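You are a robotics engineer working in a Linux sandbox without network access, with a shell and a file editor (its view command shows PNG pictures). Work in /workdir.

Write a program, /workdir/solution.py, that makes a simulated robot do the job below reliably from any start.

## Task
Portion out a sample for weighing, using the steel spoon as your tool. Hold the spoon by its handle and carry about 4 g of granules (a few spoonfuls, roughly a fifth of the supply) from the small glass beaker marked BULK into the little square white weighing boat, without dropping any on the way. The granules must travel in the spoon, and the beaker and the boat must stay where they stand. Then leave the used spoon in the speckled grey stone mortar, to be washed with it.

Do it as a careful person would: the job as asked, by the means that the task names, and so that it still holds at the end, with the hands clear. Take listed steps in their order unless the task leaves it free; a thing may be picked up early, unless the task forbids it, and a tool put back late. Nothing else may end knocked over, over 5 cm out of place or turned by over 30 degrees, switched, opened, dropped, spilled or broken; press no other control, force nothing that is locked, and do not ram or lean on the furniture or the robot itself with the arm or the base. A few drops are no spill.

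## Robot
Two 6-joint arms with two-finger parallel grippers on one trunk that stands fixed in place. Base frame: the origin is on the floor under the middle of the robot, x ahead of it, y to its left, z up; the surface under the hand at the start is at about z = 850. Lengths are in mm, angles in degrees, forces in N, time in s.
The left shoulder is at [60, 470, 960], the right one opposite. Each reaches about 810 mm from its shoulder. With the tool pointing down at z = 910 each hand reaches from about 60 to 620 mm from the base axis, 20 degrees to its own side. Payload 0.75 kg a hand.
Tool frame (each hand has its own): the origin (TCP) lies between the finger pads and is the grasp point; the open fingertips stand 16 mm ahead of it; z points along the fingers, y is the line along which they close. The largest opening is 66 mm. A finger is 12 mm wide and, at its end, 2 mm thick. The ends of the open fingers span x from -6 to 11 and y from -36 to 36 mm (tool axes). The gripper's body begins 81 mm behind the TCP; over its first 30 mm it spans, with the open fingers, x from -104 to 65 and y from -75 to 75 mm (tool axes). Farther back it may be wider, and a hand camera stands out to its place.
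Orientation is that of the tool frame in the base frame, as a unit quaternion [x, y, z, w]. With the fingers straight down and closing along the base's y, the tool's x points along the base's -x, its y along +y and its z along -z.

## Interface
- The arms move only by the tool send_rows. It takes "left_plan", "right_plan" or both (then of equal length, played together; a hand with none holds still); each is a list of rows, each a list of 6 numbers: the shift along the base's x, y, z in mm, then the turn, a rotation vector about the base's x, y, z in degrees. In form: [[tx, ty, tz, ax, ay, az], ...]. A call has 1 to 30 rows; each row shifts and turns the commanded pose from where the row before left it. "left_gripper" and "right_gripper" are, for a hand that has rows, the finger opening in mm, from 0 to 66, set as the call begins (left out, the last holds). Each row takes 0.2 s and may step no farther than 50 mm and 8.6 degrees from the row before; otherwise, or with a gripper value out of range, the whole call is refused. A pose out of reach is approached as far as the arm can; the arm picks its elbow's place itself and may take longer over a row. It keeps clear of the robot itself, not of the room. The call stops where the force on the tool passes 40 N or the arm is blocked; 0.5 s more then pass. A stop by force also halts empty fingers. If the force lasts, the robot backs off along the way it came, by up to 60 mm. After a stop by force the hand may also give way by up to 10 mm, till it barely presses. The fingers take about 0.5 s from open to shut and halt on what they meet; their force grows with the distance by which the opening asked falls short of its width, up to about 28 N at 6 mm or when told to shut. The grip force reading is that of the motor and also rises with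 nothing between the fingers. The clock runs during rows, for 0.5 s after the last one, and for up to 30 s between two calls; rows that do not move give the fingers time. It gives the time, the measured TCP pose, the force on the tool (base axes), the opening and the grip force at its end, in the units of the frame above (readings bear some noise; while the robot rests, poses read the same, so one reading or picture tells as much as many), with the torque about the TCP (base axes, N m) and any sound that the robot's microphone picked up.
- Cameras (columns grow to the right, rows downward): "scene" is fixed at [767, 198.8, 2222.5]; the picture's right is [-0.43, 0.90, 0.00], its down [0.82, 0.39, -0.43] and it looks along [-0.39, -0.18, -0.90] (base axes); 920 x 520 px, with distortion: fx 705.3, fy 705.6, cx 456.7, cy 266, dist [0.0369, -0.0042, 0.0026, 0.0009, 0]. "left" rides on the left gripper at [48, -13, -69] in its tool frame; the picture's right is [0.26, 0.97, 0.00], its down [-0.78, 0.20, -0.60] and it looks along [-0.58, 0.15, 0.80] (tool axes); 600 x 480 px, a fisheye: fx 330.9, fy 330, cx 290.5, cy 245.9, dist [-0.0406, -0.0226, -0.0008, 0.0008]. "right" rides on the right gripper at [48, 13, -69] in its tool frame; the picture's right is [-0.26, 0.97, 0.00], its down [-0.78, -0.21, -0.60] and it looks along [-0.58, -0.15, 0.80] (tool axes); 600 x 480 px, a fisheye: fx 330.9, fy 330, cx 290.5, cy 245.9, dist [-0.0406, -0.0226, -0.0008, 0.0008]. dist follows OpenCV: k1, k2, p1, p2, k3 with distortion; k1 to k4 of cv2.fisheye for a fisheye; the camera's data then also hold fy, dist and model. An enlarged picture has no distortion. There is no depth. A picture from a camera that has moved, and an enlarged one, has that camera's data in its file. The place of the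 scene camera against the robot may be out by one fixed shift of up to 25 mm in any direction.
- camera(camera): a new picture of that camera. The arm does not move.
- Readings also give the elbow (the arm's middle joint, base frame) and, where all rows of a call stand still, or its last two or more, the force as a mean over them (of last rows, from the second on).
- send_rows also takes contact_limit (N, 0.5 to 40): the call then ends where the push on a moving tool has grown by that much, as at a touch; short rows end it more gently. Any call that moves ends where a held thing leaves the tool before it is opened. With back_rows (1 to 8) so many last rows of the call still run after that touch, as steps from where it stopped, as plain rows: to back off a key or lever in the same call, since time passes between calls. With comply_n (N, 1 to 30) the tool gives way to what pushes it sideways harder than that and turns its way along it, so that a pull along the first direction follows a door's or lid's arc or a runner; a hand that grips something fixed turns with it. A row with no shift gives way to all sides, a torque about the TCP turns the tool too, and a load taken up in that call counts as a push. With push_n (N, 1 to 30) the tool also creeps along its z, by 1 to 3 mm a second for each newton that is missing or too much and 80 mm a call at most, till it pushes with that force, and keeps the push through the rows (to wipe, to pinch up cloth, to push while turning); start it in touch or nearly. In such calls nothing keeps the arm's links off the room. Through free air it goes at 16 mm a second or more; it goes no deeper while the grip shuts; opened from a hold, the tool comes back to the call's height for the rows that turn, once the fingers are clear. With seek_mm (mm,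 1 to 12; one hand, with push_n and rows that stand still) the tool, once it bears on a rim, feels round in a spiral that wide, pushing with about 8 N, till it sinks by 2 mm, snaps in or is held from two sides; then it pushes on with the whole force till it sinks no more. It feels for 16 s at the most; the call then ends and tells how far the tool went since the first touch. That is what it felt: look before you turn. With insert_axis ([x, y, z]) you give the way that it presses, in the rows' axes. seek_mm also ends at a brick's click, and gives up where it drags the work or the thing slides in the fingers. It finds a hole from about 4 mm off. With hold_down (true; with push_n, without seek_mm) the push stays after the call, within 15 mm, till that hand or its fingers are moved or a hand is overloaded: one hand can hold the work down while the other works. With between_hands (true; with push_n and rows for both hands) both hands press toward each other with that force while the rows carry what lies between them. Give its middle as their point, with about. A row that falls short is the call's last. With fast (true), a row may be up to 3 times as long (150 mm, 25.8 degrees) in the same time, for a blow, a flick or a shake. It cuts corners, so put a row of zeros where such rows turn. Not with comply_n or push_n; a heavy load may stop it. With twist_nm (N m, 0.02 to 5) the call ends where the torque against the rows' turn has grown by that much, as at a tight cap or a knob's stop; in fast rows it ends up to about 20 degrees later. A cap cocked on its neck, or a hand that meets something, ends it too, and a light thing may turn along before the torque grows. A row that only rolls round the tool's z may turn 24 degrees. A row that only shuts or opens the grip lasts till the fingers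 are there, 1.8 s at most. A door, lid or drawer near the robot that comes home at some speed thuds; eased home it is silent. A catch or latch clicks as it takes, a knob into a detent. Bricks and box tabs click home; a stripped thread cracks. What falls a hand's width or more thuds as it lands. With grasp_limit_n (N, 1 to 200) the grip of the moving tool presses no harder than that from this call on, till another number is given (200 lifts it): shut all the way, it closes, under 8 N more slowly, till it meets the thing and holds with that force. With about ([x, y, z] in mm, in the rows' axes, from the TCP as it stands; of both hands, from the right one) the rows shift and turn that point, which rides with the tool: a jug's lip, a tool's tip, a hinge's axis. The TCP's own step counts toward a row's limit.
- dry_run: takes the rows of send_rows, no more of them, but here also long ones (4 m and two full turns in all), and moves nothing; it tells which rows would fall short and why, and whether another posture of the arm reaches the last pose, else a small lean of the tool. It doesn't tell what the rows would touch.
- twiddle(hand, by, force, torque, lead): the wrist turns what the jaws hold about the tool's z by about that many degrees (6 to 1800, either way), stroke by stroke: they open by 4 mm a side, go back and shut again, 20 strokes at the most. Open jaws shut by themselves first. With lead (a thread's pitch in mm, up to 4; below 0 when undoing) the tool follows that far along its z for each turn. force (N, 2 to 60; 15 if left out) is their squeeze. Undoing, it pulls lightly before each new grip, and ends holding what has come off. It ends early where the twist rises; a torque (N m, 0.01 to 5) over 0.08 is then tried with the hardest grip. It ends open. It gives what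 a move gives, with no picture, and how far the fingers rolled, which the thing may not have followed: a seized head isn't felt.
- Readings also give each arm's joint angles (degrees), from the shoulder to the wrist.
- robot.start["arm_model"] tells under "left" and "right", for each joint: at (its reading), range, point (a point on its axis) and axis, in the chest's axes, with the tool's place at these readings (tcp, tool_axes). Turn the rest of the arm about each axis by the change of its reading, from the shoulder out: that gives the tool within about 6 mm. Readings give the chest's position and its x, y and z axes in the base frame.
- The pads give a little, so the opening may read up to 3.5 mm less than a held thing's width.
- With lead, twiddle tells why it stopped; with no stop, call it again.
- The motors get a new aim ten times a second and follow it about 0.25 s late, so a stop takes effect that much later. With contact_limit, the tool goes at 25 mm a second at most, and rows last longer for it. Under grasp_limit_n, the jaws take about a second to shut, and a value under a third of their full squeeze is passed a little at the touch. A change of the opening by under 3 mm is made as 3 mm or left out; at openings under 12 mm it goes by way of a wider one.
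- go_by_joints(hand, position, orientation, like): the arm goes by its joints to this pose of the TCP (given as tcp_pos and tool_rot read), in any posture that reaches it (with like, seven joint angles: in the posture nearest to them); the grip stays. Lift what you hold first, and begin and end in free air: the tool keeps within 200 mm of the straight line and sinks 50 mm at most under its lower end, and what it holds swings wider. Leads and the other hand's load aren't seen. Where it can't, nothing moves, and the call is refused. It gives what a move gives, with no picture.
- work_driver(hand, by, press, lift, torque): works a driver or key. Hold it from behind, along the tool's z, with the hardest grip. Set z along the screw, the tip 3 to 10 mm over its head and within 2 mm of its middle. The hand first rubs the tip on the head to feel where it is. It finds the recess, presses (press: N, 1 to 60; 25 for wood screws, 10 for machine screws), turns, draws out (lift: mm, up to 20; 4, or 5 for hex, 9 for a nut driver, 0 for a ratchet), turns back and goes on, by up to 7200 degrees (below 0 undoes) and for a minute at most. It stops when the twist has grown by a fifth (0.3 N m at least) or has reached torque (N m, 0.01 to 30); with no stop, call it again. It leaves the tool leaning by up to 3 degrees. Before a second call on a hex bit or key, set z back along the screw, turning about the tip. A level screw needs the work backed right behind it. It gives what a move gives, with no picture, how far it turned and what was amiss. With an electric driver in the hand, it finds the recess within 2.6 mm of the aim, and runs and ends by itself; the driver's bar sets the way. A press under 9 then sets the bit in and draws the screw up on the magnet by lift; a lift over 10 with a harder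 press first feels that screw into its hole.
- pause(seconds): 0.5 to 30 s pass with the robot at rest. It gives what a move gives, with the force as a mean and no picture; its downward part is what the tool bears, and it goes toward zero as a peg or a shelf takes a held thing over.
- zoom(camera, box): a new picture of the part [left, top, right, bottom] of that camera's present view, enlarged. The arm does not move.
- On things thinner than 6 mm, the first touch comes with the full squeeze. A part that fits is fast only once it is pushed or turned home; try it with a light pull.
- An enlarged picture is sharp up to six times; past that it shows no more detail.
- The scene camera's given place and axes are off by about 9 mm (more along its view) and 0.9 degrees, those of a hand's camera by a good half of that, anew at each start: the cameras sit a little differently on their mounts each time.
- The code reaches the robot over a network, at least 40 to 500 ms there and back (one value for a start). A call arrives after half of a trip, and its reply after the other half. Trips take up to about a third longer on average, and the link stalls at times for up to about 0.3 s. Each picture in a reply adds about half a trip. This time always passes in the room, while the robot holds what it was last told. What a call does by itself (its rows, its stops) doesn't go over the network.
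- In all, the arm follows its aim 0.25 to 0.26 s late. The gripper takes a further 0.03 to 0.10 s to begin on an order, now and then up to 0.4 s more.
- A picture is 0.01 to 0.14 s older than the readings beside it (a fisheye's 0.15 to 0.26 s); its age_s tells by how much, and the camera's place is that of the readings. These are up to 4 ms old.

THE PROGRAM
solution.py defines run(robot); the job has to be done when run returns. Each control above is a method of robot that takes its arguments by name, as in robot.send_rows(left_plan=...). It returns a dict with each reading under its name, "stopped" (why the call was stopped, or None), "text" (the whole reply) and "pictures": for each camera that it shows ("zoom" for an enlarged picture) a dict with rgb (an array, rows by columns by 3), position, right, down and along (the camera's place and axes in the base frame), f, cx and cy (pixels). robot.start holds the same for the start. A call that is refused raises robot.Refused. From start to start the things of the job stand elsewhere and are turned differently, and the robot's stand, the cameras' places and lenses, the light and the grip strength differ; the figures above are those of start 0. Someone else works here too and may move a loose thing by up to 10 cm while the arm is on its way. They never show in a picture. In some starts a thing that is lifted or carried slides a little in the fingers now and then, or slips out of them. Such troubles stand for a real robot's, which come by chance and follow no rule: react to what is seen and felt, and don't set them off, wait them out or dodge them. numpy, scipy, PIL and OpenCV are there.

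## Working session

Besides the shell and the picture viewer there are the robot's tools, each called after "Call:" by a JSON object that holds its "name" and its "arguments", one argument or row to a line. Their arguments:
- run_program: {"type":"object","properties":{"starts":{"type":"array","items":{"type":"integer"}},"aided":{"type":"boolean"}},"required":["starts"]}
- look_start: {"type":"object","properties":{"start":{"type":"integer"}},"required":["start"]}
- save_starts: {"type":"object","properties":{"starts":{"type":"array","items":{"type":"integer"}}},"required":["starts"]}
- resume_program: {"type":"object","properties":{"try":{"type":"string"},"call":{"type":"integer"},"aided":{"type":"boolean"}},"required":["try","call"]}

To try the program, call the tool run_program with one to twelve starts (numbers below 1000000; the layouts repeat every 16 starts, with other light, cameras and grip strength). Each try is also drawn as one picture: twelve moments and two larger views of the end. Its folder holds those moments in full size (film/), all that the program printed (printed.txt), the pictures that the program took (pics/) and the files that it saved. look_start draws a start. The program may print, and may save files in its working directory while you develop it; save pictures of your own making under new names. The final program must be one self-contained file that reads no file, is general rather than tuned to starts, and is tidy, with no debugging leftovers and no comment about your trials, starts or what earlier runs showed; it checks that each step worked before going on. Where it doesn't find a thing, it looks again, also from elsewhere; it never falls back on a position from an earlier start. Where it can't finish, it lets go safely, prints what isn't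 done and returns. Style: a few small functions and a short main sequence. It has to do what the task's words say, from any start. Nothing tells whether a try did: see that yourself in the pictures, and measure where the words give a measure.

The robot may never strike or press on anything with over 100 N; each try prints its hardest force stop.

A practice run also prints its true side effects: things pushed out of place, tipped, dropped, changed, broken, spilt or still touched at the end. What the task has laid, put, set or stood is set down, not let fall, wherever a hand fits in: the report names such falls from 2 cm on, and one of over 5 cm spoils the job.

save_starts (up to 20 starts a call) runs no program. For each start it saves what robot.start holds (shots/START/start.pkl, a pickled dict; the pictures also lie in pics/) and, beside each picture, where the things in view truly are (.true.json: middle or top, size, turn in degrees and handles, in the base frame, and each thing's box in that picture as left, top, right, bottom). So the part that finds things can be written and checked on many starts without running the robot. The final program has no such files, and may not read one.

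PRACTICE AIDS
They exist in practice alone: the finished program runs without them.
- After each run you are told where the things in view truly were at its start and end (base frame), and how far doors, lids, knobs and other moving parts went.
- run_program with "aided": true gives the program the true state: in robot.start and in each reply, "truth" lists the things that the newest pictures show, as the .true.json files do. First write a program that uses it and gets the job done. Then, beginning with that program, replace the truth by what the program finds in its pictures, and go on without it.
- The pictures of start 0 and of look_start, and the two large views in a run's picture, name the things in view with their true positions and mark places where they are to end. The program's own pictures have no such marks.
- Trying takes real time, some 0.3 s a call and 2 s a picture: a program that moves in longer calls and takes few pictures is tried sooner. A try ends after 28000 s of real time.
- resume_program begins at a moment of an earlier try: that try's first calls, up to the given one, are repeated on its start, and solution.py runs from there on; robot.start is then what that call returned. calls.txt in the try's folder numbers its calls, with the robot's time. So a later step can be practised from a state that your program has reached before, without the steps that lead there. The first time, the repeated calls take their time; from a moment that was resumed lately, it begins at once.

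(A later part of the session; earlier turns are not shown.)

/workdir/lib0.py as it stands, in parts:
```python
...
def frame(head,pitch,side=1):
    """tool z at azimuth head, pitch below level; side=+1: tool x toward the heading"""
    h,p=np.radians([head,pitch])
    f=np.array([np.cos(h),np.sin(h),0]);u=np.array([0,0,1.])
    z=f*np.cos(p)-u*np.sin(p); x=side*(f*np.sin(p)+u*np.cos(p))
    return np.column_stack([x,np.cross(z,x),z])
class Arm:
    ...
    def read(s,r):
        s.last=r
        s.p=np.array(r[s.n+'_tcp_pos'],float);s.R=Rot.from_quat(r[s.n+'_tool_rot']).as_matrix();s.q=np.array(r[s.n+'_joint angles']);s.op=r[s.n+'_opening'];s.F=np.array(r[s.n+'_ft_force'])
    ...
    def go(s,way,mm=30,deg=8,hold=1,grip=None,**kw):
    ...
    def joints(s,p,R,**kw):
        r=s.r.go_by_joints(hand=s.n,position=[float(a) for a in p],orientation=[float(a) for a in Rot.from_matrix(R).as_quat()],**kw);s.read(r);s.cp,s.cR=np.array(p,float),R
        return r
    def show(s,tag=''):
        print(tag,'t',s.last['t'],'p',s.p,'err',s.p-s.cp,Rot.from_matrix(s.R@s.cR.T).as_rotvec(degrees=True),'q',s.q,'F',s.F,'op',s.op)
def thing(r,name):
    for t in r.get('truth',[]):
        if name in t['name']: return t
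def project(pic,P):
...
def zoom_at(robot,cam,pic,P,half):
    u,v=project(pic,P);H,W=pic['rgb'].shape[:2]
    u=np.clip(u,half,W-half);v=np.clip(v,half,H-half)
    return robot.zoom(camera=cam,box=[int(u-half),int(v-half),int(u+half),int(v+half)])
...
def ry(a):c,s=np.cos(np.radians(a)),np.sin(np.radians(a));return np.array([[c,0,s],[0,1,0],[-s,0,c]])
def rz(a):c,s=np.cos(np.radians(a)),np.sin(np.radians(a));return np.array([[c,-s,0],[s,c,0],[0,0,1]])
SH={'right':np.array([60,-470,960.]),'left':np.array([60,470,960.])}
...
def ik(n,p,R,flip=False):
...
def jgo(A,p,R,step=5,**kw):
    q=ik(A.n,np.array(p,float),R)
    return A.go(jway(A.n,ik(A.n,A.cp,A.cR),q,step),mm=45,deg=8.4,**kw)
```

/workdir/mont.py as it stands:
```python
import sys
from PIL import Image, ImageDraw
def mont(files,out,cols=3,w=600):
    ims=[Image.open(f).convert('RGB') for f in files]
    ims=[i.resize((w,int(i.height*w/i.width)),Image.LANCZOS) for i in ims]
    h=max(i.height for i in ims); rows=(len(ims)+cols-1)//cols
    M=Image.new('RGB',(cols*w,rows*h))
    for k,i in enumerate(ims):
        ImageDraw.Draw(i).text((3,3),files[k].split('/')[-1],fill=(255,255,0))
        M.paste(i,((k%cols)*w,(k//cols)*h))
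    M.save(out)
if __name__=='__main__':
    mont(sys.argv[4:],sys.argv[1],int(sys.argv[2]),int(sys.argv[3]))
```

Call:
{"name": "run_program", "arguments": {
  "starts": [1],
  "aided": true
}}

```text
start 1: the program crashed; ended at 41 s after 32 calls; force stops 0; side effects: scoop is still touched; picture: runs/006_start1/film.png
truly, at the start (base frame, mm): sampling spoon middle [345.0, -227.0, 857.0], turned -76.0 degrees; beaker middle [406.0, -67.0, 886.0], turned -26.0 degrees; weighing boat middle [291.0, 24.0, 858.0], turned -179.0 degrees; mortar middle [310.0, 231.0, 895.0], turned -164.0 degrees
truly, at the end (base frame, mm): sampling spoon middle [432.0, -38.0, 987.0], turned 45.0 degrees; beaker middle [406.0, -67.0, 886.0], turned -26.0 degrees; weighing boat middle [291.0, 24.0, 858.0], turned -179.0 degrees; mortar middle [310.0, 231.0, 895.0], turned -164.0 degrees; funnel middle [728.0, 184.0, 912.0], turned -90.0 degrees; test sieve middle [728.0, 14.0, 867.0], turned -90.0 degrees; test sieve middle [728.0, -116.0, 867.0], turned -90.0 degrees; granulate jar cap middle [548.0, -400.0, 927.0], turned -96.0 degrees; granulate jar middle [548.0, -400.0, 891.0], turned -96.0 degrees; test sieve middle [728.0, -246.0, 867.0], turned -90.0 degrees; pestle middle [748.0, 384.0, 869.0], turned -80.0 degrees
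truly, parts that move: prep bench third medium drawer slides from 0 (shut) to 380 (open) mm: 0 at the start, 0 to 0 on the way, 0 at the end
  90.3 -21.8  83.2 -39.4] F [1.1 1.1 8.5] op 30.2
down t 27.8 p [ 333.3 -185.7  863.4] err [-0.8 -2.4 11.4] [ 0.1  0.9 -0.4] q [ 57.   30.6   0.   90.4 -22.   83.1 -39.4] F [ 2.6  6.7 13.3] op 30.4
shut t 29.5 p [ 329.1 -186.2  862.8] err [-5.  -2.9  7.8] [-0.4  1.6 -0.2] q [ 57.4  30.6   0.   90.6 -21.7  83.6 -39.7] F [-5.1 -2.  10.9] op 7.4
{'name': 'sampling spoon', 'centre': [346.0, -227.0, 857.0], 'size': [140.0, 29.0, 14.0], 'yaw': -74.0, 'tilt': 2, 'foot_top_z': [849.0, 865.0], 'handles': [[341.0, -208.0, 857.0]]}
{'name': 'sampling spoon', 'centre': [346.0, -227.0, 857.0], 'size': [140.0, 29.0, 14.0], 'yaw': -74.0, 'tilt': 2, 'foot_top_z': [849.0, 865.0], 'handles': [[341.0, -208.0, 857.0]]}
lift t 32.5 p [ 332.2 -183.8  993.1] err [ -1.9  -0.5 -11.9] [-1.9  2.8 -0.3] q [ 57.   23.6   0.   76.3 -22.2 105.2 -48.6] F [ 1.3  1.2 -8.2] op 7.3
{'name': 'sampling spoon', 'centre': [347.0, -227.0, 990.0], 'size': [140.0, 29.0, 14.0], 'yaw': -76.0, 'tilt': 3, 'foot_top_z': [980.0, 999.0], 'handles': [[342.0, -208.0, 989.0]]}
show t 36.0 p [384.9 -81.6 995.3] err [ -0.1  -1.6 -14.7] [-3.1  2.  -1. ] q [  60.6   20.9    0.    78.8  -29.5   70.1 -111.6] F [ 8.6 15.3 -0.2] op 7.3
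{'name': 'sampling spoon', 'centre': [434.0, -72.0, 993.0], 'size': [140.0, 29.0, 14.0], 'yaw': 0.0, 'tilt': 6, 'foot_top_z': [984.0, 1003.0], 'handles': [[415.0, -72.0, 993.0]]}
show t 40.0 p [399.2 -80.7 995.5] err [ -0.8  -0.7 -14.5] [-3.1  1.6 -0.7] q [  50.5   13.6    0.    89.2   -5.3   48.7 -171.8] F [11.6 15.5  1.2] op 7.3
{'name': 'sampling spoon', 'centre': [432.0, -38.0, 987.0], 'size': [140.0, 29.0, 14.0], 'yaw': 45.0, 'tilt': 8, 'foot_top_z': [974.0, 1000.0], 'handles': [[418.0, -51.0, 988.0]]}
Traceback (most recent call last):
  File "solution.py", line 114, in run
    jgo(R,[385 if head==0 else 400,-80,1010 if pitch<90 else 1030],frame(head,pitch))
    ~~~^^^^^^^^^^^^^^^^^^^^^^^^^^^^^^^^^^^^^^^^^^^^^^^^^^^^^^^^^^^^^^^^^^^^^^^^^^^^^^
  File "solution.py", line 83, in jgo
    return A.go(jway(A.n,ik(A.n,A.cp,A.cR),q,step),mm=45,deg=8.4,**kw)
                ~~~~^^^^^^^^^^^^^^^^^^^^^^^^^^^^^^
  File "solution.py", line 79, in jway
    k=int(np.abs(q1-q0).max()/step)+1
                 ~~^~~
TypeError: unsupported operand type(s) for -: 'NoneType' and 'float'
```

```bash
cd /workdir; grep -E '^(down|15)' runs/006_start1/printed.txt | cut -c1-150;  python3 mont.py v/a.png 3 600 $(ls runs/006_start1/pics/*zoom.png) $(ls runs/006_start1/pics/*left.png | tail -1)
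```

```text
15 t 18.4 p [ 333.6 -185.4  893.2] err [-0.5 -2.1  8.2] [ 0.3  1.  -0.5] q [ 56.9  28.    0.   88.5 -21.8  87.2 -41.1] F [1.1 2.5 6. ] op 30.0
down t 19.4 p [ 333.8 -185.7  889.9] err [-0.3 -2.4  7.9] [ 0.3  1.  -0.7] q [ 56.9  28.2   0.   88.8 -21.8  86.7 -40.9] F [1.6 2.7 6.8] op 30.0
down t 20.3 p [ 333.5 -185.7  886.4] err [-0.6 -2.4  7.4] [ 0.3  1.  -0.7] q [ 56.9  28.5   0.   89.  -21.8  86.3 -40.7] F [0.4 1.9 5.3] op 30.0
down t 21.1 p [ 333.2 -186.   883.6] err [-0.9 -2.7  7.6] [ 0.3  1.  -0.5] q [ 56.9  28.7   0.   89.3 -21.8  85.9 -40.6] F [1.4 2.  6.4] op 30.0
down t 22.0 p [ 333.6 -185.4  880.1] err [-0.5 -2.1  7.1] [ 0.3  1.  -0.5] q [ 56.9  29.1   0.   89.3 -21.8  85.5 -40.4] F [0.4 2.2 5.8] op 30.0
down t 22.8 p [ 333.3 -185.7  877.2] err [-0.8 -2.4  7.2] [ 0.3  1.  -0.5] q [ 56.9  29.3   0.   89.6 -21.8  85.  -40.2] F [1.7 2.4 5.2] op 30.0
down t 23.6 p [ 333.4 -185.3  873.9] err [-0.7 -2.   6.9] [ 0.2  1.1 -0.6] q [ 56.9  29.7   0.   89.6 -21.8  84.6 -40.1] F [1.3 1.5 4.9] op 30.0
down t 24.5 p [ 333.2 -185.9  871.6] err [-0.9 -2.6  7.6] [ 0.2  1.1 -0.6] q [ 56.9  29.8   0.   89.9 -21.8  84.2 -39.9] F [2.  2.5 5. ] op 30.0
down t 25.3 p [ 332.9 -185.9  868.1] err [-1.2 -2.6  7.1] [ 0.2  1.1 -0.7] q [ 56.9  30.2   0.   90.  -21.8  83.8 -39.7] F [1.4 2.8 4.6] op 30.0
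down t 26.1 p [ 333.  -185.9  865.5] err [-1.1 -2.6  7.5] [ 0.2  1.1 -0.7] q [ 56.9  30.4   0.   90.3 -21.8  83.4 -39.6] F [1.6 2.1 5.7] op 30.0
down t 27.0 p [ 333.1 -185.8  863.5] err [-1.  -2.5  8.5] [ 0.2  1.1 -0.7] q [ 56.9  30.6   0.   90.3 -21.8  83.2 -39.4] F [1.1 1.1 8.5] op 30.2
down t 27.8 p [ 333.3 -185.7  863.4] err [-0.8 -2.4 11.4] [ 0.1  0.9 -0.4] q [ 57.   30.6   0.   90.4 -22.   83.1 -39.4] F [ 2.6  6.7 13.3] op 30.4
```

View /workdir/v/a.png

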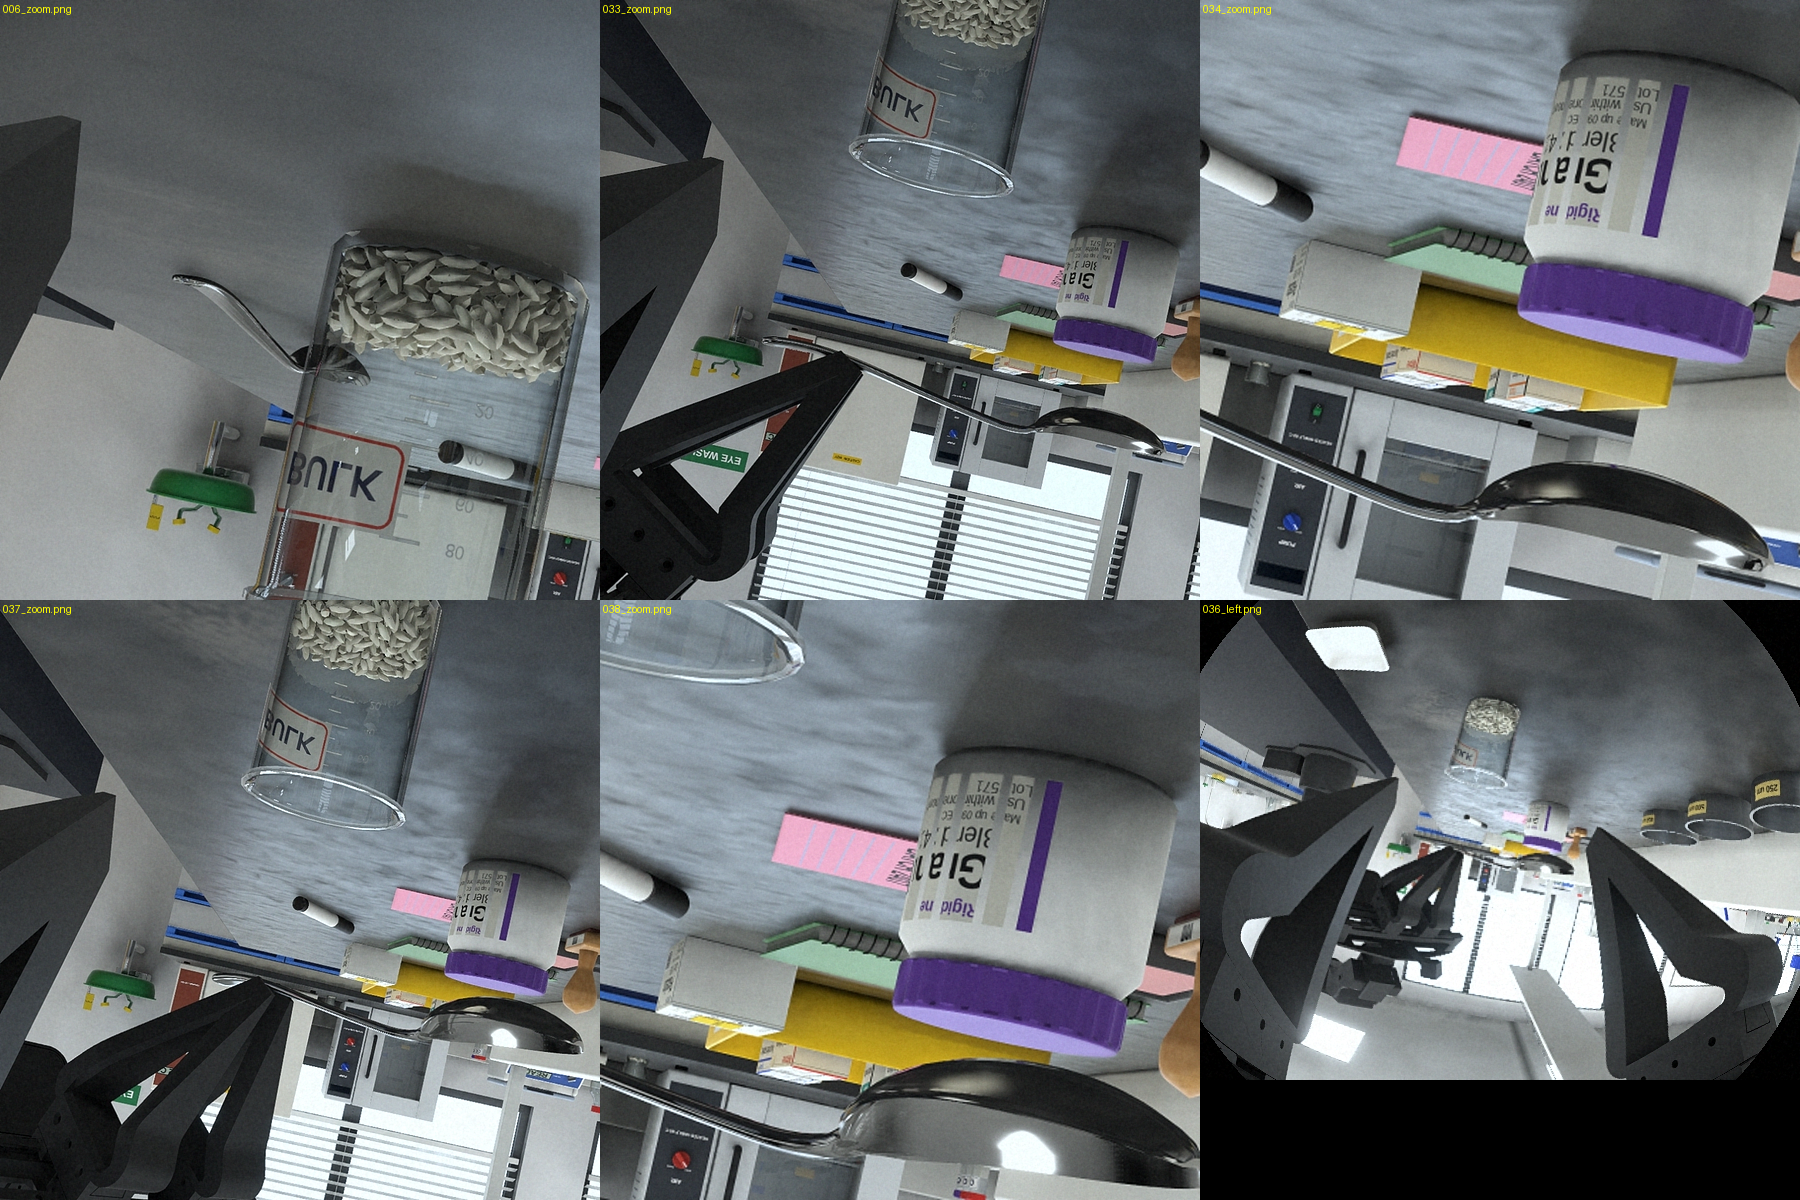

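```bash
cd /workdir; cat > tools.py <<'EOF'
exec(open('/workdir/lib0.py').read())
import cv2,glob
from PIL import Image
def load(f):
    p=json.load(open(f[:-4]+'.json'))
    for k in ['position','right','down','along','dist']:
        if k in p:p[k]=np.array(p[k],float)
    p['rgb']=np.array(Image.open(f).convert('RGB'));return p
def ortho(pic,o,ex,ey,xr,yr,s=8,grid=10):
    X,Y=np.meshgrid(np.arange(xr[0],xr[1],1/s),np.arange(yr[1],yr[0],-1/s))
    P=np.asarray(o,float)+X[...,None]*np.asarray(ex,float)+Y[...,None]*np.asarray(ey,float)
    uv=project(pic,P).astype(np.float32)
    im=cv2.remap(pic['rgb'],uv[...,0],uv[...,1],cv2.INTER_CUBIC)
    if grid:
        ov=im.copy()
        for x in range(int(np.ceil(xr[0]/grid)*grid),xr[1],grid):
            u=int((x-xr[0])*s);cv2.line(ov,(u,0),(u,im.shape[0]),(255,0,0),1);cv2.putText(im,str(x),(u+2,12),0,.4,(255,255,0));cv2.putText(ov,str(x),(u+2,12),0,.4,(255,255,0))
        for y in range(int(np.ceil(yr[0]/grid)*grid),yr[1],grid):
            v=int((yr[1]-y)*s);cv2.line(ov,(0,v),(im.shape[1],v),(255,0,0),1);cv2.putText(im,str(y),(2,v-2),0,.4,(255,255,0));cv2.putText(ov,str(y),(2,v-2),0,.4,(255,255,0))
        im=cv2.addWeighted(im,.6,ov,.4,0)
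    return im
def save(f,im):Image.fromarray(im).save(f)
def vcat(ims):
    w=max(i.shape[1] for i in ims);return np.vstack([np.pad(i,((0,0),(0,w-i.shape[1]),(0,0))) for i in ims])
def hcat(ims):
    h=max(i.shape[0] for i in ims);return np.hstack([np.pad(i,((0,h-i.shape[0]),(0,0),(0,0))) for i in ims])
EOF
cat > t.py <<'EOF'
exec(open('tools.py').read())
p=load('runs/006_start1/pics/033_zoom.png');print(p['position'])
a=ortho(p,[434,-72,993],[1,0,0],[0,0,1],(-85,85),(-30,20),9)
p=load('runs/006_start1/pics/034_zoom.png')
b=ortho(p,[434,-72,993],[1,0,0],[0,0,1],(-85,85),(-30,5),9)
p=load('runs/002_start0/pics/002_zoom.png')
c=ortho(p,[358,-390,858],rz(176)@[1,0,0],rz(176)@[0,1,0],(-85,85),(-22,25),9)
save('v/a.png',vcat([a,b,c]))
EOF
python3 t.py
```

```text
[ 416.5  206.6 1003.8]
```

View /workdir/v/a.png

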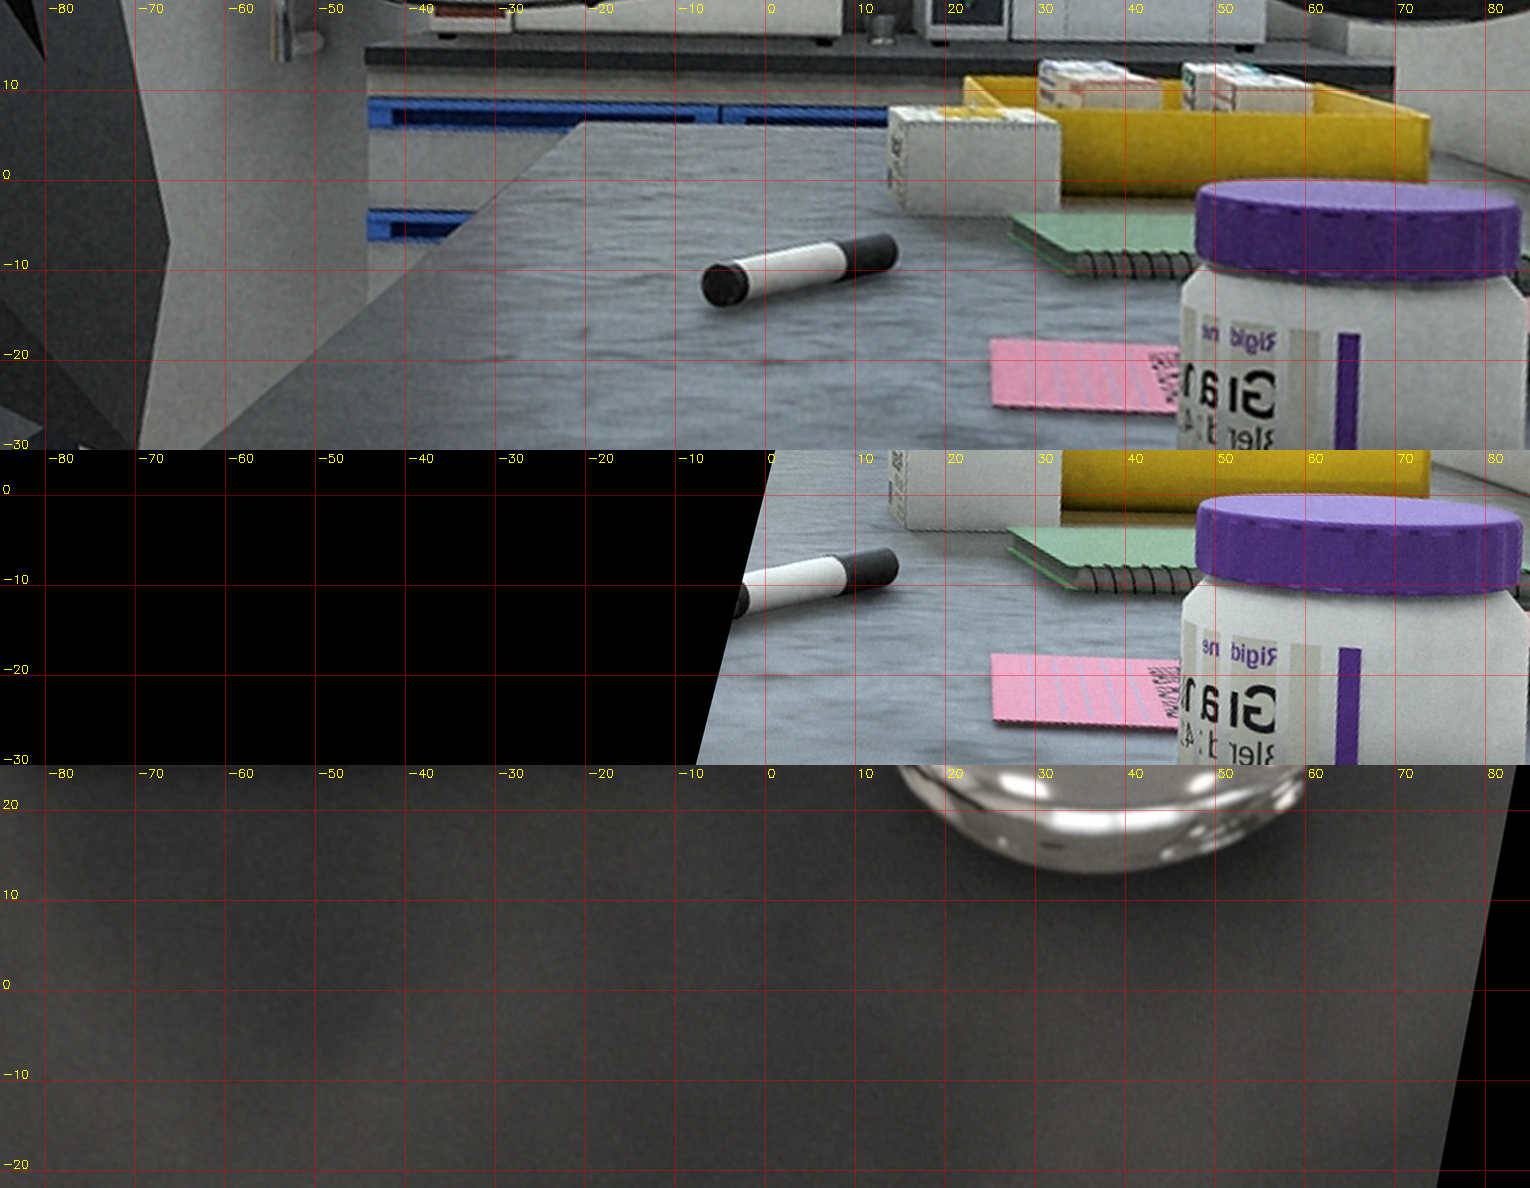

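```bash
cd /workdir; cat > t.py <<'EOF'
exec(open('tools.py').read())
def turn(p,u,v,P):
    d=p['along']+p['right']*(u-p['cx'])/p['f']+p['down']*(v-p['cy'])/p['f'];e=np.array(P)-p['position']
    r=Rot.align_vectors([e/np.linalg.norm(e)],[d/np.linalg.norm(d)])[0];print(r.as_rotvec(degrees=True));return r
def app(p,r):
    for k in ['right','down','along']:p[k]=r.apply(p[k])
p=load('runs/006_start1/pics/033_zoom.png');r=turn(p,355,392,[434,-72,993]);app(p,r)
a=ortho(p,[434,-72,993],[1,0,0],[0,0,1],(-80,80),(-17,27),9,5)
p=load('runs/006_start1/pics/034_zoom.png');app(p,r)
b=ortho(p,[434,-72,993],[1,0,0],[0,0,1],(-80,80),(-15,12),9,5)
p=load('runs/002_start0/pics/002_zoom.png');app(p,turn(p,338,325,[358,-390,858]))
c=ortho(p,[358,-390,858],rz(176)@[1,0,0],rz(176)@[0,1,0],(-80,80),(-18,18),9,5)
save('v/a.png',vcat([a,b,c]))
EOF
python3 t.py
```

```text
[ 4.8  0.5 -4.1]
[4.1 0.2 1.1]
```

View /workdir/v/a.png

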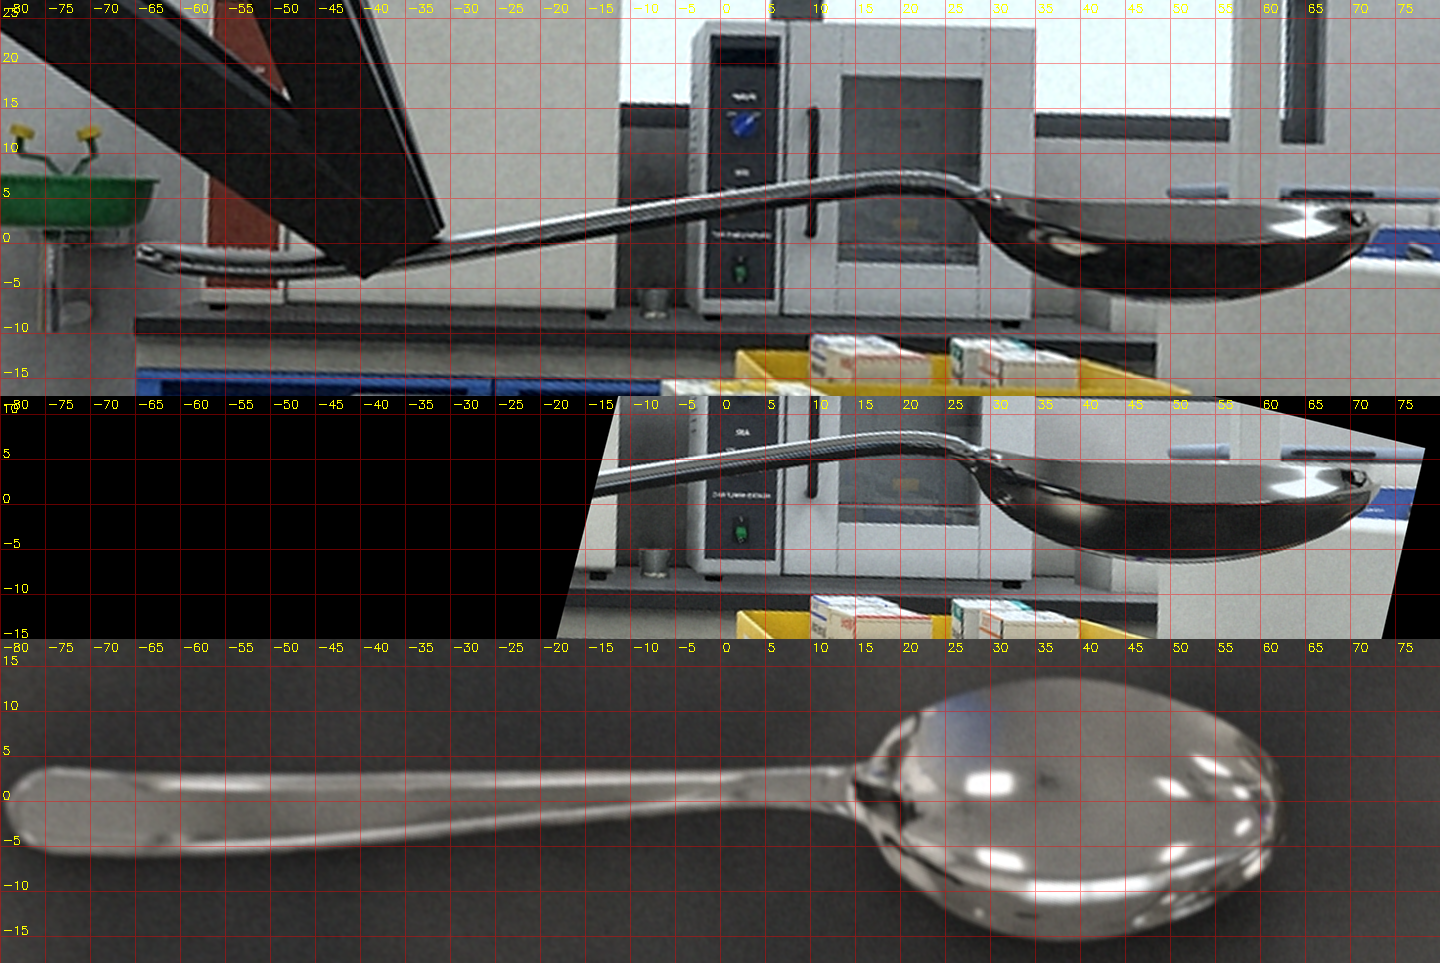

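```bash
cd /workdir; cat >> lib0.py <<'EOF'
# spoon frame: origin at the tip, x from handle to tip, z up when it rests
SP_S=np.array([-140,-125,-115,-104,-94,-84,-74,-64,-53,-48,-44,-40,-35,-30,-23,-15,-10,-5,-2,0.])
SP_LOW=np.array([1,0,.8,3,4.7,6.5,8.3,10.1,11.4,11,8.5,5,2.5,1,0,1,2.3,4.5,6.5,9])-9.3
def spoon_R(head,pitch): return rz(head)@ry(pitch)
def min_pitch(u,depth,gap,rin=23.5,rout=26):
    """least pitch at which the underside clears the near rim, tip at u, depth below the rim"""
    s=np.linspace(-110,0,111);h=np.interp(s,SP_S,SP_LOW)
    for a in np.arange(0,89,.5):
        c,n=np.cos(np.radians(a)),np.sin(np.radians(a))
        U=u+s*c+h*n;Z=-depth-s*n+h*c
        if not np.any((U<-rin+gap)&(Z<gap)):return a
    return 89
EOF
cat > exp2.py <<'EOF'
def spoon_truth(robot):
    r=robot.camera(camera='right');sp=thing(r,'spoon')
    yaw=sp['yaw'];d=np.array([np.cos(np.radians(yaw)),np.sin(np.radians(yaw)),0])
    return np.array(sp['centre']),d,yaw
def grasp(robot,R,pitch=55,back=27):
    while True:
        c,d,yaw=spoon_truth(robot)
        G=frame(yaw,pitch);g=c-d*(back+7); g[2]=870
        jgo(R,g+[0,0,100],G)
        R.go([(g+[0,0,5],G)],grip=30);R.show('15')
        c2,_,_=spoon_truth(robot)
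        if np.linalg.norm(c2-c)<5: break
        R.go([(g+[0,0,100],G)])
    for i in range(14):
        z=R.p[2];R.go([(R.cp+[0,0,-3],G)],hold=0)
        if z-R.p[2]<1 and z<875:break
    r=R.go([(R.cp+[0,0,3],G)],grip=0,hold=4);R.show('shut');print(thing(r,'spoon'))
    sp=thing(r,'spoon');S=spoon_R(sp['yaw'],0);tip=np.array(sp['centre'])+S@[70,0,2.3]
    R.tip=R.R.T@(tip-R.p);R.S=R.R.T@S
    r=R.go([(R.cp+[0,0,130],G)],mm=15);R.show('lift');print(thing(r,'spoon'))
def look(robot,P,half):
    pic=robot.camera(camera='left')['pictures']['left']
    r=zoom_at(robot,'left',pic,P,half)
def tool(R,tip,head,pitch):
    T=spoon_R(head,pitch)@R.S.T
    return tip-T@R.tip,T
def true_tip(r):
    s=thing(r,'spoon');S=spoon_R(s['yaw'],s['tilt'])
    return np.array(s['centre'])+S@[70,0,2.3],s['yaw'],s['tilt']
def run(robot):
    R=Arm(robot,'right');L=Arm(robot,'left')
    b=np.array(thing(robot.start,'beaker')['centre']);bo=np.array(thing(robot.start,'boat')['centre']);m=np.array(thing(robot.start,'mortar')['centre'])
    jgo(L,[470,130,1020],frame(-105,50,-1));L.go([([470,100,925],frame(-105,50,-1))]);L.show('L')
    grasp(robot,R)
    head=-30;f=rz(head)[:,0]
    def at(u,z):return np.array([b[0],b[1],z])+f*u
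    jgo(R,*tool(R,at(-7,945),head,78))
    off=np.zeros(3);dh=0;dp=0
    def step(u,z,pitch,n=1,gain=.7):
        nonlocal off,dh,dp
        for i in range(n):
            r=R.go([tool(R,at(u,z)+off,head+dh,pitch+dp)],mm=4,deg=3)
            t,y,tl=true_tip(r);e=t-at(u,z);off=off-gain*e
            if pitch>15:dp-=gain*.5*(tl-pitch)
            if pitch<70:dh-=gain*.5*(y-head)
        print('u,z,p',u,z,pitch,'e',rz(-head)@e,y,tl,'off',off,round(dp,1),'bk',thing(r,'beaker')['centre'],thing(r,'beaker')['tilt'],'t',r['t'])
    step(-7,945,78,4)
    for z in [925,905,885,872,864,858]:step(-7,z,78)
    pic=robot.camera(camera='left')['pictures']['left'];box=project(pic,b);print(box)
    def shot():zoom_at(robot,'left',pic,b,90)
    shot()
    for u,z in [(0,857),(6,857),(12,857),(16,858),(19,860),(20,864),(21,870),(21,878),(21,886),(21,894),(21,902),(21,910),(21,918),(21,926),(21,938)]:
        step(u,z,min(78,min_pitch(u,922-z,2)))
        if z in(860,870,886,902,938):shot()
        if z in(860,886,938):robot.camera(camera='right')
EOF
cat lib0.py exp2.py > solution.py
```

```text
(no output)
```

Call:
{"name": "run_program", "arguments": {
  "starts": [1],
  "aided": true
}}

```text
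start 1: the program crashed; ended at 27 s after 16 calls; force stops 0; side effects: scoop is still touched; picture: runs/007_start1/film.png
truly, at the start (base frame, mm): sampling spoon middle [345.0, -227.0, 857.0], turned -76.0 degrees; beaker middle [406.0, -67.0, 886.0], turned -26.0 degrees; weighing boat middle [291.0, 24.0, 858.0], turned -179.0 degrees; mortar middle [310.0, 231.0, 895.0], turned -164.0 degrees
truly, at the end (base frame, mm): sampling spoon middle [347.0, -229.0, 969.0], turned -75.0 degrees; beaker middle [406.0, -67.0, 886.0], turned -26.0 degrees; weighing boat middle [291.0, 24.0, 858.0], turned -179.0 degrees; mortar middle [310.0, 231.0, 895.0], turned -164.0 degrees; funnel middle [728.0, 184.0, 912.0], turned -90.0 degrees; test sieve middle [728.0, 14.0, 867.0], turned -90.0 degrees; granulate jar cap middle [548.0, -400.0, 927.0], turned -96.0 degrees; granulate jar middle [548.0, -400.0, 891.0], turned -96.0 degrees; test sieve middle [728.0, -116.0, 867.0], turned -90.0 degrees; pestle middle [748.0, 384.0, 869.0], turned -80.0 degrees; test sieve middle [728.0, -246.0, 867.0], turned -90.0 degrees
L t 8.3 p [469.6 105.3 928.7] err [-0.4  5.3  3.7] [ 0.3  1.2 -0.6] q [ 28.4  35.3   0.   71.9  42.3  69.7 -91. ] F [ 2.6 -1.   5.9] op 66.0
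15 t 15.3 p [ 334.6 -196.1  881.5] err [-2.2 -2.1  6.5] [ 0.2  1.3 -0.3] q [ 56.8  29.1   0.   90.2 -23.7  86.9 -40.5] F [0.9 2.3 5.5] op 30.0
shut t 23.9 p [ 331.4 -196.6  862.7] err [-5.4 -2.6  8.7] [-0.1  1.7 -0.4] q [ 57.1  30.9   0.   91.4 -23.5  84.7 -39.1] F [-6.7 -5.4 10.4] op 7.0
{'name': 'sampling spoon', 'centre': [345.0, -227.0, 857.0], 'size': [140.0, 29.0, 14.0], 'yaw': -74.0, 'tilt': 0, 'foot_top_z': [850.0, 865.0], 'handles': [[340.0, -208.0, 857.0]]}
lift t 26.5 p [ 333.8 -196.6  971.8] err [ -3.   -2.6 -12.2] [-1.9  2.8 -0.6] q [ 56.8  24.    0.   80.9 -24.1 102.6 -47. ] F [-0.2  1.  -9.6] op 7.0
{'name': 'sampling spoon', 'centre': [347.0, -229.0, 969.0], 'size': [140.0, 29.0, 14.0], 'yaw': -75.0, 'tilt': 2, 'foot_top_z': [960.0, 978.0], 'handles': [[342.0, -211.0, 968.0]]}
Traceback (most recent call last):
  File "solution.py", line 132, in run
    jgo(R,*tool(R,at(-7,945),head,78))
    ~~~^^^^^^^^^^^^^^^^^^^^^^^^^^^^^^^
  File "solution.py", line 83, in jgo
    return A.go(jway(A.n,ik(A.n,A.cp,A.cR),q,step),mm=45,deg=8.4,**kw)
                ~~~~^^^^^^^^^^^^^^^^^^^^^^^^^^^^^^
  File "solution.py", line 79, in jway
    k=int(np.abs(q1-q0).max()/step)+1
                 ~~^~~
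TypeError: unsupported operand type(s) for -: 'NoneType' and 'float'
```

```bash
cd /workdir; cat > t.py <<'EOF'
exec(open('tools.py').read())
LO=np.array([-175,-104,2,-175,-105,-175]);HI=np.array([175,70,178,175,126,175])
def grasp_model(al,L=97):
    S=np.array([[np.sin(np.radians(al)),0,np.cos(np.radians(al))],[0,-1,0],[np.cos(np.radians(al)),0,-np.sin(np.radians(al))]]).T
    return np.array([0,0,13])+S@[L,0,3.8],S
for al in [55]:
  tip,S=grasp_model(al)
  for s in range(16):
    T={t['name']:t for t in json.load(open(f'shots/{s}/pics/000_scene.true.json'))['things']}
    b=np.array(T['beaker']['centre']);bo=np.array(T['weighing boat']['centre'])
    out=''
    for head in range(-180,180,10):
        f=rz(head)[:,0];worst=0;ok=True
        for u,z,p in [(5,930,55),(-3,895,68),(-7,872,78),(-7,858,78),(20,860,56),(21,890,38),(21,940,0),(21,940,-8)]:
            R=spoon_R(head,p)@S.T;P=np.array([b[0],b[1],z])+f*u-R@tip
            q=ik('right',P,R);D=np.linalg.norm(P-R[:,2]*199.7-SH['right'])
            if q is None or D>595: ok=False;c='.';break
            if np.any(q<LO+3) or np.any(q>HI-3): ok=False;c='x';break
            worst=max(worst,D)
        out+=('#' if worst<570 else '+') if ok else c
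    d=b-SH['right'];e=bo-b
    print('%2d'%s,out,'r %.0f az %.0f boat dir %.0f dist %.0f'%(np.hypot(*d[:2]),np.degrees(np.arctan2(d[1],d[0])),np.degrees(np.arctan2(e[1],e[0])),np.hypot(*e[:2])))
print('   '+''.join('%-9d'%h for h in range(-180,180,90)))
for z in [858,865,872,880,890,900,910,920]:print(z,min_pitch(21,922-z,2),min_pitch(22.5,922-z,.5))
EOF
python3 t.py
```

```text
 0 ..........+#######xxxxxxxx#######+.. r 449 az 35 boat dir 107 dist 188
 1 ..............++...............++... r 531 az 49 boat dir 142 dist 147
 2 ###xxxxxxx#############xx########### r 364 az 60 boat dir 47 dist 210
 3 .............+#######xxxxxxx#######+ r 449 az 59 boat dir 46 dist 158
 4 .............####+x.xxxxxx..+####+.. r 487 az 46 boat dir 80 dist 190
 5 ..........+######+xxxxxxx+######+... r 455 az 30 boat dir 144 dist 140
 6 ............+###+..x..x...x.++##+... r 495 az 42 boat dir 137 dist 122
 7 ............+#####+x.xxxx.x+#####+.. r 471 az 45 boat dir 149 dist 176
 8 .................................... r 552 az 45 boat dir 134 dist 180
 9 .................................... r 553 az 47 boat dir 170 dist 158
10 .............#######xxxxxxxx#######. r 457 az 55 boat dir 24 dist 109
11 +xxxxxxx#############xx############# r 368 az 36 boat dir 99 dist 157
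12 ##xxxxx##############xx############# r 348 az 39 boat dir 77 dist 218
13 x.......x+###########xx############x r 401 az 36 boat dir 99 dist 234
14 +...........+#########xxxxxx######## r 430 az 64 boat dir 26 dist 123
15 ............+######xxxxxxxx+######+. r 459 az 48 boat dir 55 dist 200
   -180     -90      0        90       
858 58.5 56.5
865 55.0 52.5
872 50.5 48.0
880 45.0 42.0
890 36.5 34.0
900 27.5 24.0
910 18.5 13.5
920 8.0 5.5
```

```bash
cd /workdir; python3 - <<'EOF'
s=open('exp2.py').read()
s=s.replace("jgo(L,[470,130,1020],frame(-105,50,-1));L.go([([470,100,925],frame(-105,50,-1))])","jgo(L,[375,70,1020],frame(-105,50,-1));L.go([([375,50,925],frame(-105,50,-1))])").replace("head=-30","head=-20")
open('exp2.py','w').write(s)
EOF
cat lib0.py exp2.py > solution.py
```

```text
(no output)
```

Call:
{"name": "run_program", "arguments": {
  "starts": [10],
  "aided": true
}}

```text
start 10: the program ran to its end; ended at 102 s after 48 calls; force stops 0; side effects: scoop is still touched; picture: runs/008_start10/film.png
truly, at the start (base frame, mm): sampling spoon middle [373.0, -271.0, 857.0], turned 117.0 degrees; beaker middle [320.0, -94.0, 886.0], turned 47.0 degrees; weighing boat middle [420.0, -50.0, 858.0], turned -59.0 degrees; mortar middle [440.0, 225.0, 895.0], turned -55.0 degrees; granulate jar cap middle [548.0, -450.0, 927.0], turned -96.0 degrees; granulate jar middle [548.0, -450.0, 891.0], turned -96.0 degrees
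truly, at the end (base frame, mm): sampling spoon middle [301.0, -42.0, 1041.0], turned -108.0 degrees; beaker middle [351.0, -121.0, 886.0], turned 36.0 degrees; weighing boat middle [420.0, -50.0, 858.0], turned -59.0 degrees; mortar middle [440.0, 225.0, 895.0], turned -55.0 degrees; test sieve middle [728.0, -43.0, 867.0], turned -90.0 degrees; test sieve middle [728.0, -173.0, 867.0], turned -90.0 degrees
dles': [[376.0, -294.0, 973.0]]}
u,z,p -7 945 78 e [-7.5  3.8 -6.9] -30.0 96 off [29.7 -2.  24.7] -25.9 bk [320.0, -94.0, 886.0] 0 t 42.0
u,z,p -7 925 78 e [-8.1 -0.4 -1.9] -28.0 95 off [35.2 -3.7 26. ] -31.8 bk [320.0, -94.0, 886.0] 0 t 44.5
u,z,p -7 905 78 e [-7.3  0.3 -4. ] -26.0 94 off [39.9 -5.6 28.8] -37.4 bk [320.0, -94.0, 886.0] 0 t 47.1
u,z,p -7 885 78 e [-4.8 -0.5 -1. ] -25.0 93 off [43.1 -6.5 29.5] -42.7 bk [320.0, -94.0, 886.0] 0 t 49.7
u,z,p -7 872 78 e [-4.6 -0.4  1. ] -23.0 91 off [46.2 -7.3 28.8] -47.2 bk [320.0, -94.0, 886.0] 0 t 52.0
u,z,p -7 864 78 e [-3.8  1.   2.1] -23.0 89 off [48.5 -8.9 27.4] -51.1 bk [320.0, -94.0, 886.0] 0 t 54.1
u,z,p -7 858 78 e [-2.6  1.6  2.2] -22.0 87 off [ 49.8 -10.5  25.9] -54.2 bk [320.0, -94.0, 886.0] 0 t 56.1
[246.3 233.9]
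u,z,p 0 857 72.5 e [-8.2  4.3  2.5] -22.0 85 off [ 54.2 -15.3  24.1] -58.6 bk [320.0, -94.0, 886.0] 0 t 59.9
u,z,p 6 857 68.5 e [-8.3  3.2 -3.2] -23.0 83 off [ 58.8 -19.4  26.4] -63.7 bk [332.0, -104.0, 886.0] 0 t 62.2
u,z,p 12 857 64.5 e [ -6.9   0.7 -11.2] -22.0 83 off [ 63.2 -21.5  34.2] -70.2 bk [342.0, -113.0, 886.0] 0 t 64.5
u,z,p 16 858 61.5 e [ -8.4   2.7 -16.2] -22.0 83 off [ 68.1 -25.3  45.5] -77.7 bk [343.0, -114.0, 886.0] 0 t 66.5
u,z,p 19 860 58.5 e [ -5.7   1.2 -18.2] -24.0 83 off [ 71.6 -27.5  58.3] -86.3 bk [345.0, -116.0, 886.0] 0 t 68.5
u,z,p 20 864 56.0 e [ -0.7   2.5 -20.2] -23.0 83 off [ 71.5 -29.3  72.4] -95.7 bk [348.0, -118.0, 886.0] 0 t 72.1
u,z,p 21 870 52.0 e [ -1.7   2.5 -26.2] -23.0 83 off [ 72.  -31.4  90.8] -106.6 bk [348.0, -118.0, 886.0] 0 t 73.3
u,z,p 21 878 46.5 e [ -1.7   2.5 -34.2] -23.0 83 off [ 72.6 -33.5 114.7] -119.4 bk [348.0, -118.0, 886.0] 0 t 75.3
u,z,p 21 886 40.5 e [ -0.1   1.  -42.2] -23.0 83 off [ 72.4 -34.1 144.2] -134.2 bk [349.0, -119.0, 886.0] 0 t 76.6
u,z,p 21 894 33.0 e [ -1.3   1.  -50.4] -23.0 84 off [ 73.  -35.1 179.5] -152.1 bk [349.0, -119.0, 886.0] 0 t 79.5
u,z,p 21 902 25.5 e [ -1.3   1.2 -58.4] -22.0 84 off [ 73.6 -36.2 220.4] -172.5 bk [349.0, -119.0, 886.0] 0 t 80.7
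u,z,p 21 910 18.5 e [ 7.7 -3.1 20.8] -96.0 83 off [ 69.3 -32.3 205.8] -195.1 bk [351.0, -121.0, 886.0] 0 t 87.3
u,z,p 21 918 10.5 e [-27.9  42.5  52.5] -146.0 85 off [ 77.5 -67.  169.1] -195.1 bk [351.0, -121.0, 886.0] 0 t 92.2
u,z,p 21 926 3.0 e [-56.5  40.3  45.5] -108.0 85 off [ 105.  -107.   137.3] -195.1 bk [351.0, -121.0, 886.0] 0 t 96.5
u,z,p 21 938 0.0 e [-56.7  34.9  33.5] -108.0 85 off [ 134.  -143.6  113.8] -195.1 bk [351.0, -121.0, 886.0] 0 t 100.0
```

```bash
cd /workdir; head -8 runs/008_start10/printed.txt | cut -c1-220; cat runs/008_start10/calls.txt | tr '\n' ';' | cut -c1-600;  python3 mont.py v/a.png 4 450 $(ls runs/008_start10/pics/*zoom.png| head -4) $(ls runs/008_start10/pics/*right.png | tail -4)
```

```text
L t 8.7 p [373.8  54.3 932.4] err [-1.2  4.3  7.4] [ 0.1  1.6 -0.6] q [ 39.7  25.5   0.   88.1  45.   57.9 -87.4] F [ 2.  -0.3  6. ] op 65.9
15 t 15.4 p [ 386.4 -301.9  881.5] err [-2.  -0.6  6.5] [-0.7 -0.8 -0. ] q [ 10.2  17.    0.  110.5  35.6  67.7  54.7] F [2.8 0.4 5.1] op 30.0
shut t 22.1 p [ 387.8 -302.4  873.3] err [-0.6 -1.1  4.3] [-0.1 -0.8 -0.7] q [  9.9  18.1   0.  111.   36.5  66.5  53.6] F [-1.4  1.   5.5] op 1.6
{'name': 'sampling spoon', 'centre': [366.0, -275.0, 861.0], 'size': [140.0, 29.0, 14.0], 'yaw': 111.0, 'tilt': 86, 'foot_top_z': [840.0, 883.0], 'handles': [[373.0, -293.0, 860.0]]}
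lift t 25.2 p [ 387.3 -303.6  988.1] err [ -1.1  -2.3 -10.9] [-0.9  1.4 -0.5] q [  9.8   8.7   0.  100.   33.   85.2  66.9] F [-0.2  0.  -8.2] op 1.6
{'name': 'sampling spoon', 'centre': [370.0, -276.0, 975.0], 'size': [140.0, 29.0, 14.0], 'yaw': 109.0, 'tilt': 84, 'foot_top_z': [954.0, 995.0], 'handles': [[376.0, -294.0, 973.0]]}
u,z,p -7 945 78 e [-7.5  3.8 -6.9] -30.0 96 off [29.7 -2.  24.7] -25.9 bk [320.0, -94.0, 886.0] 0 t 42.0
u,z,p -7 925 78 e [-8.1 -0.4 -1.9] -28.0 95 off [35.2 -3.7 26. ] -31.8 bk [320.0, -94.0, 886.0] 0 t 44.5
1 6.7 s send_rows;2 8.7 s send_rows;3 9.2 s camera;4 13.3 s send_rows;5 15.4 s send_rows;6 15.9 s camera;7 17.4 s send_rows;8 18.6 s send_rows;9 20.0 s send_rows;10 22.1 s send_rows;11 25.2 s send_rows;12 32.4 s send_rows;13 35.0 s send_rows;14 36.5 s send_rows;15 38.3 s send_rows;16 40.1 s send_rows;17 42.0 s send_rows;18 44.5 s send_rows;19 47.1 s send_rows;20 49.7 s send_rows;21 52.0 s send_rows;22 54.1 s send_rows;23 56.1 s send_rows;24 56.6 s camera;25 57.5 s zoom;26 59.9 s send_rows;27 62.2 s send_rows;28 64.5 s send_rows;29 66.5 s send_rows;30 68.5 s send_rows;31 69.1 s zoom;32 69.9 s c
```

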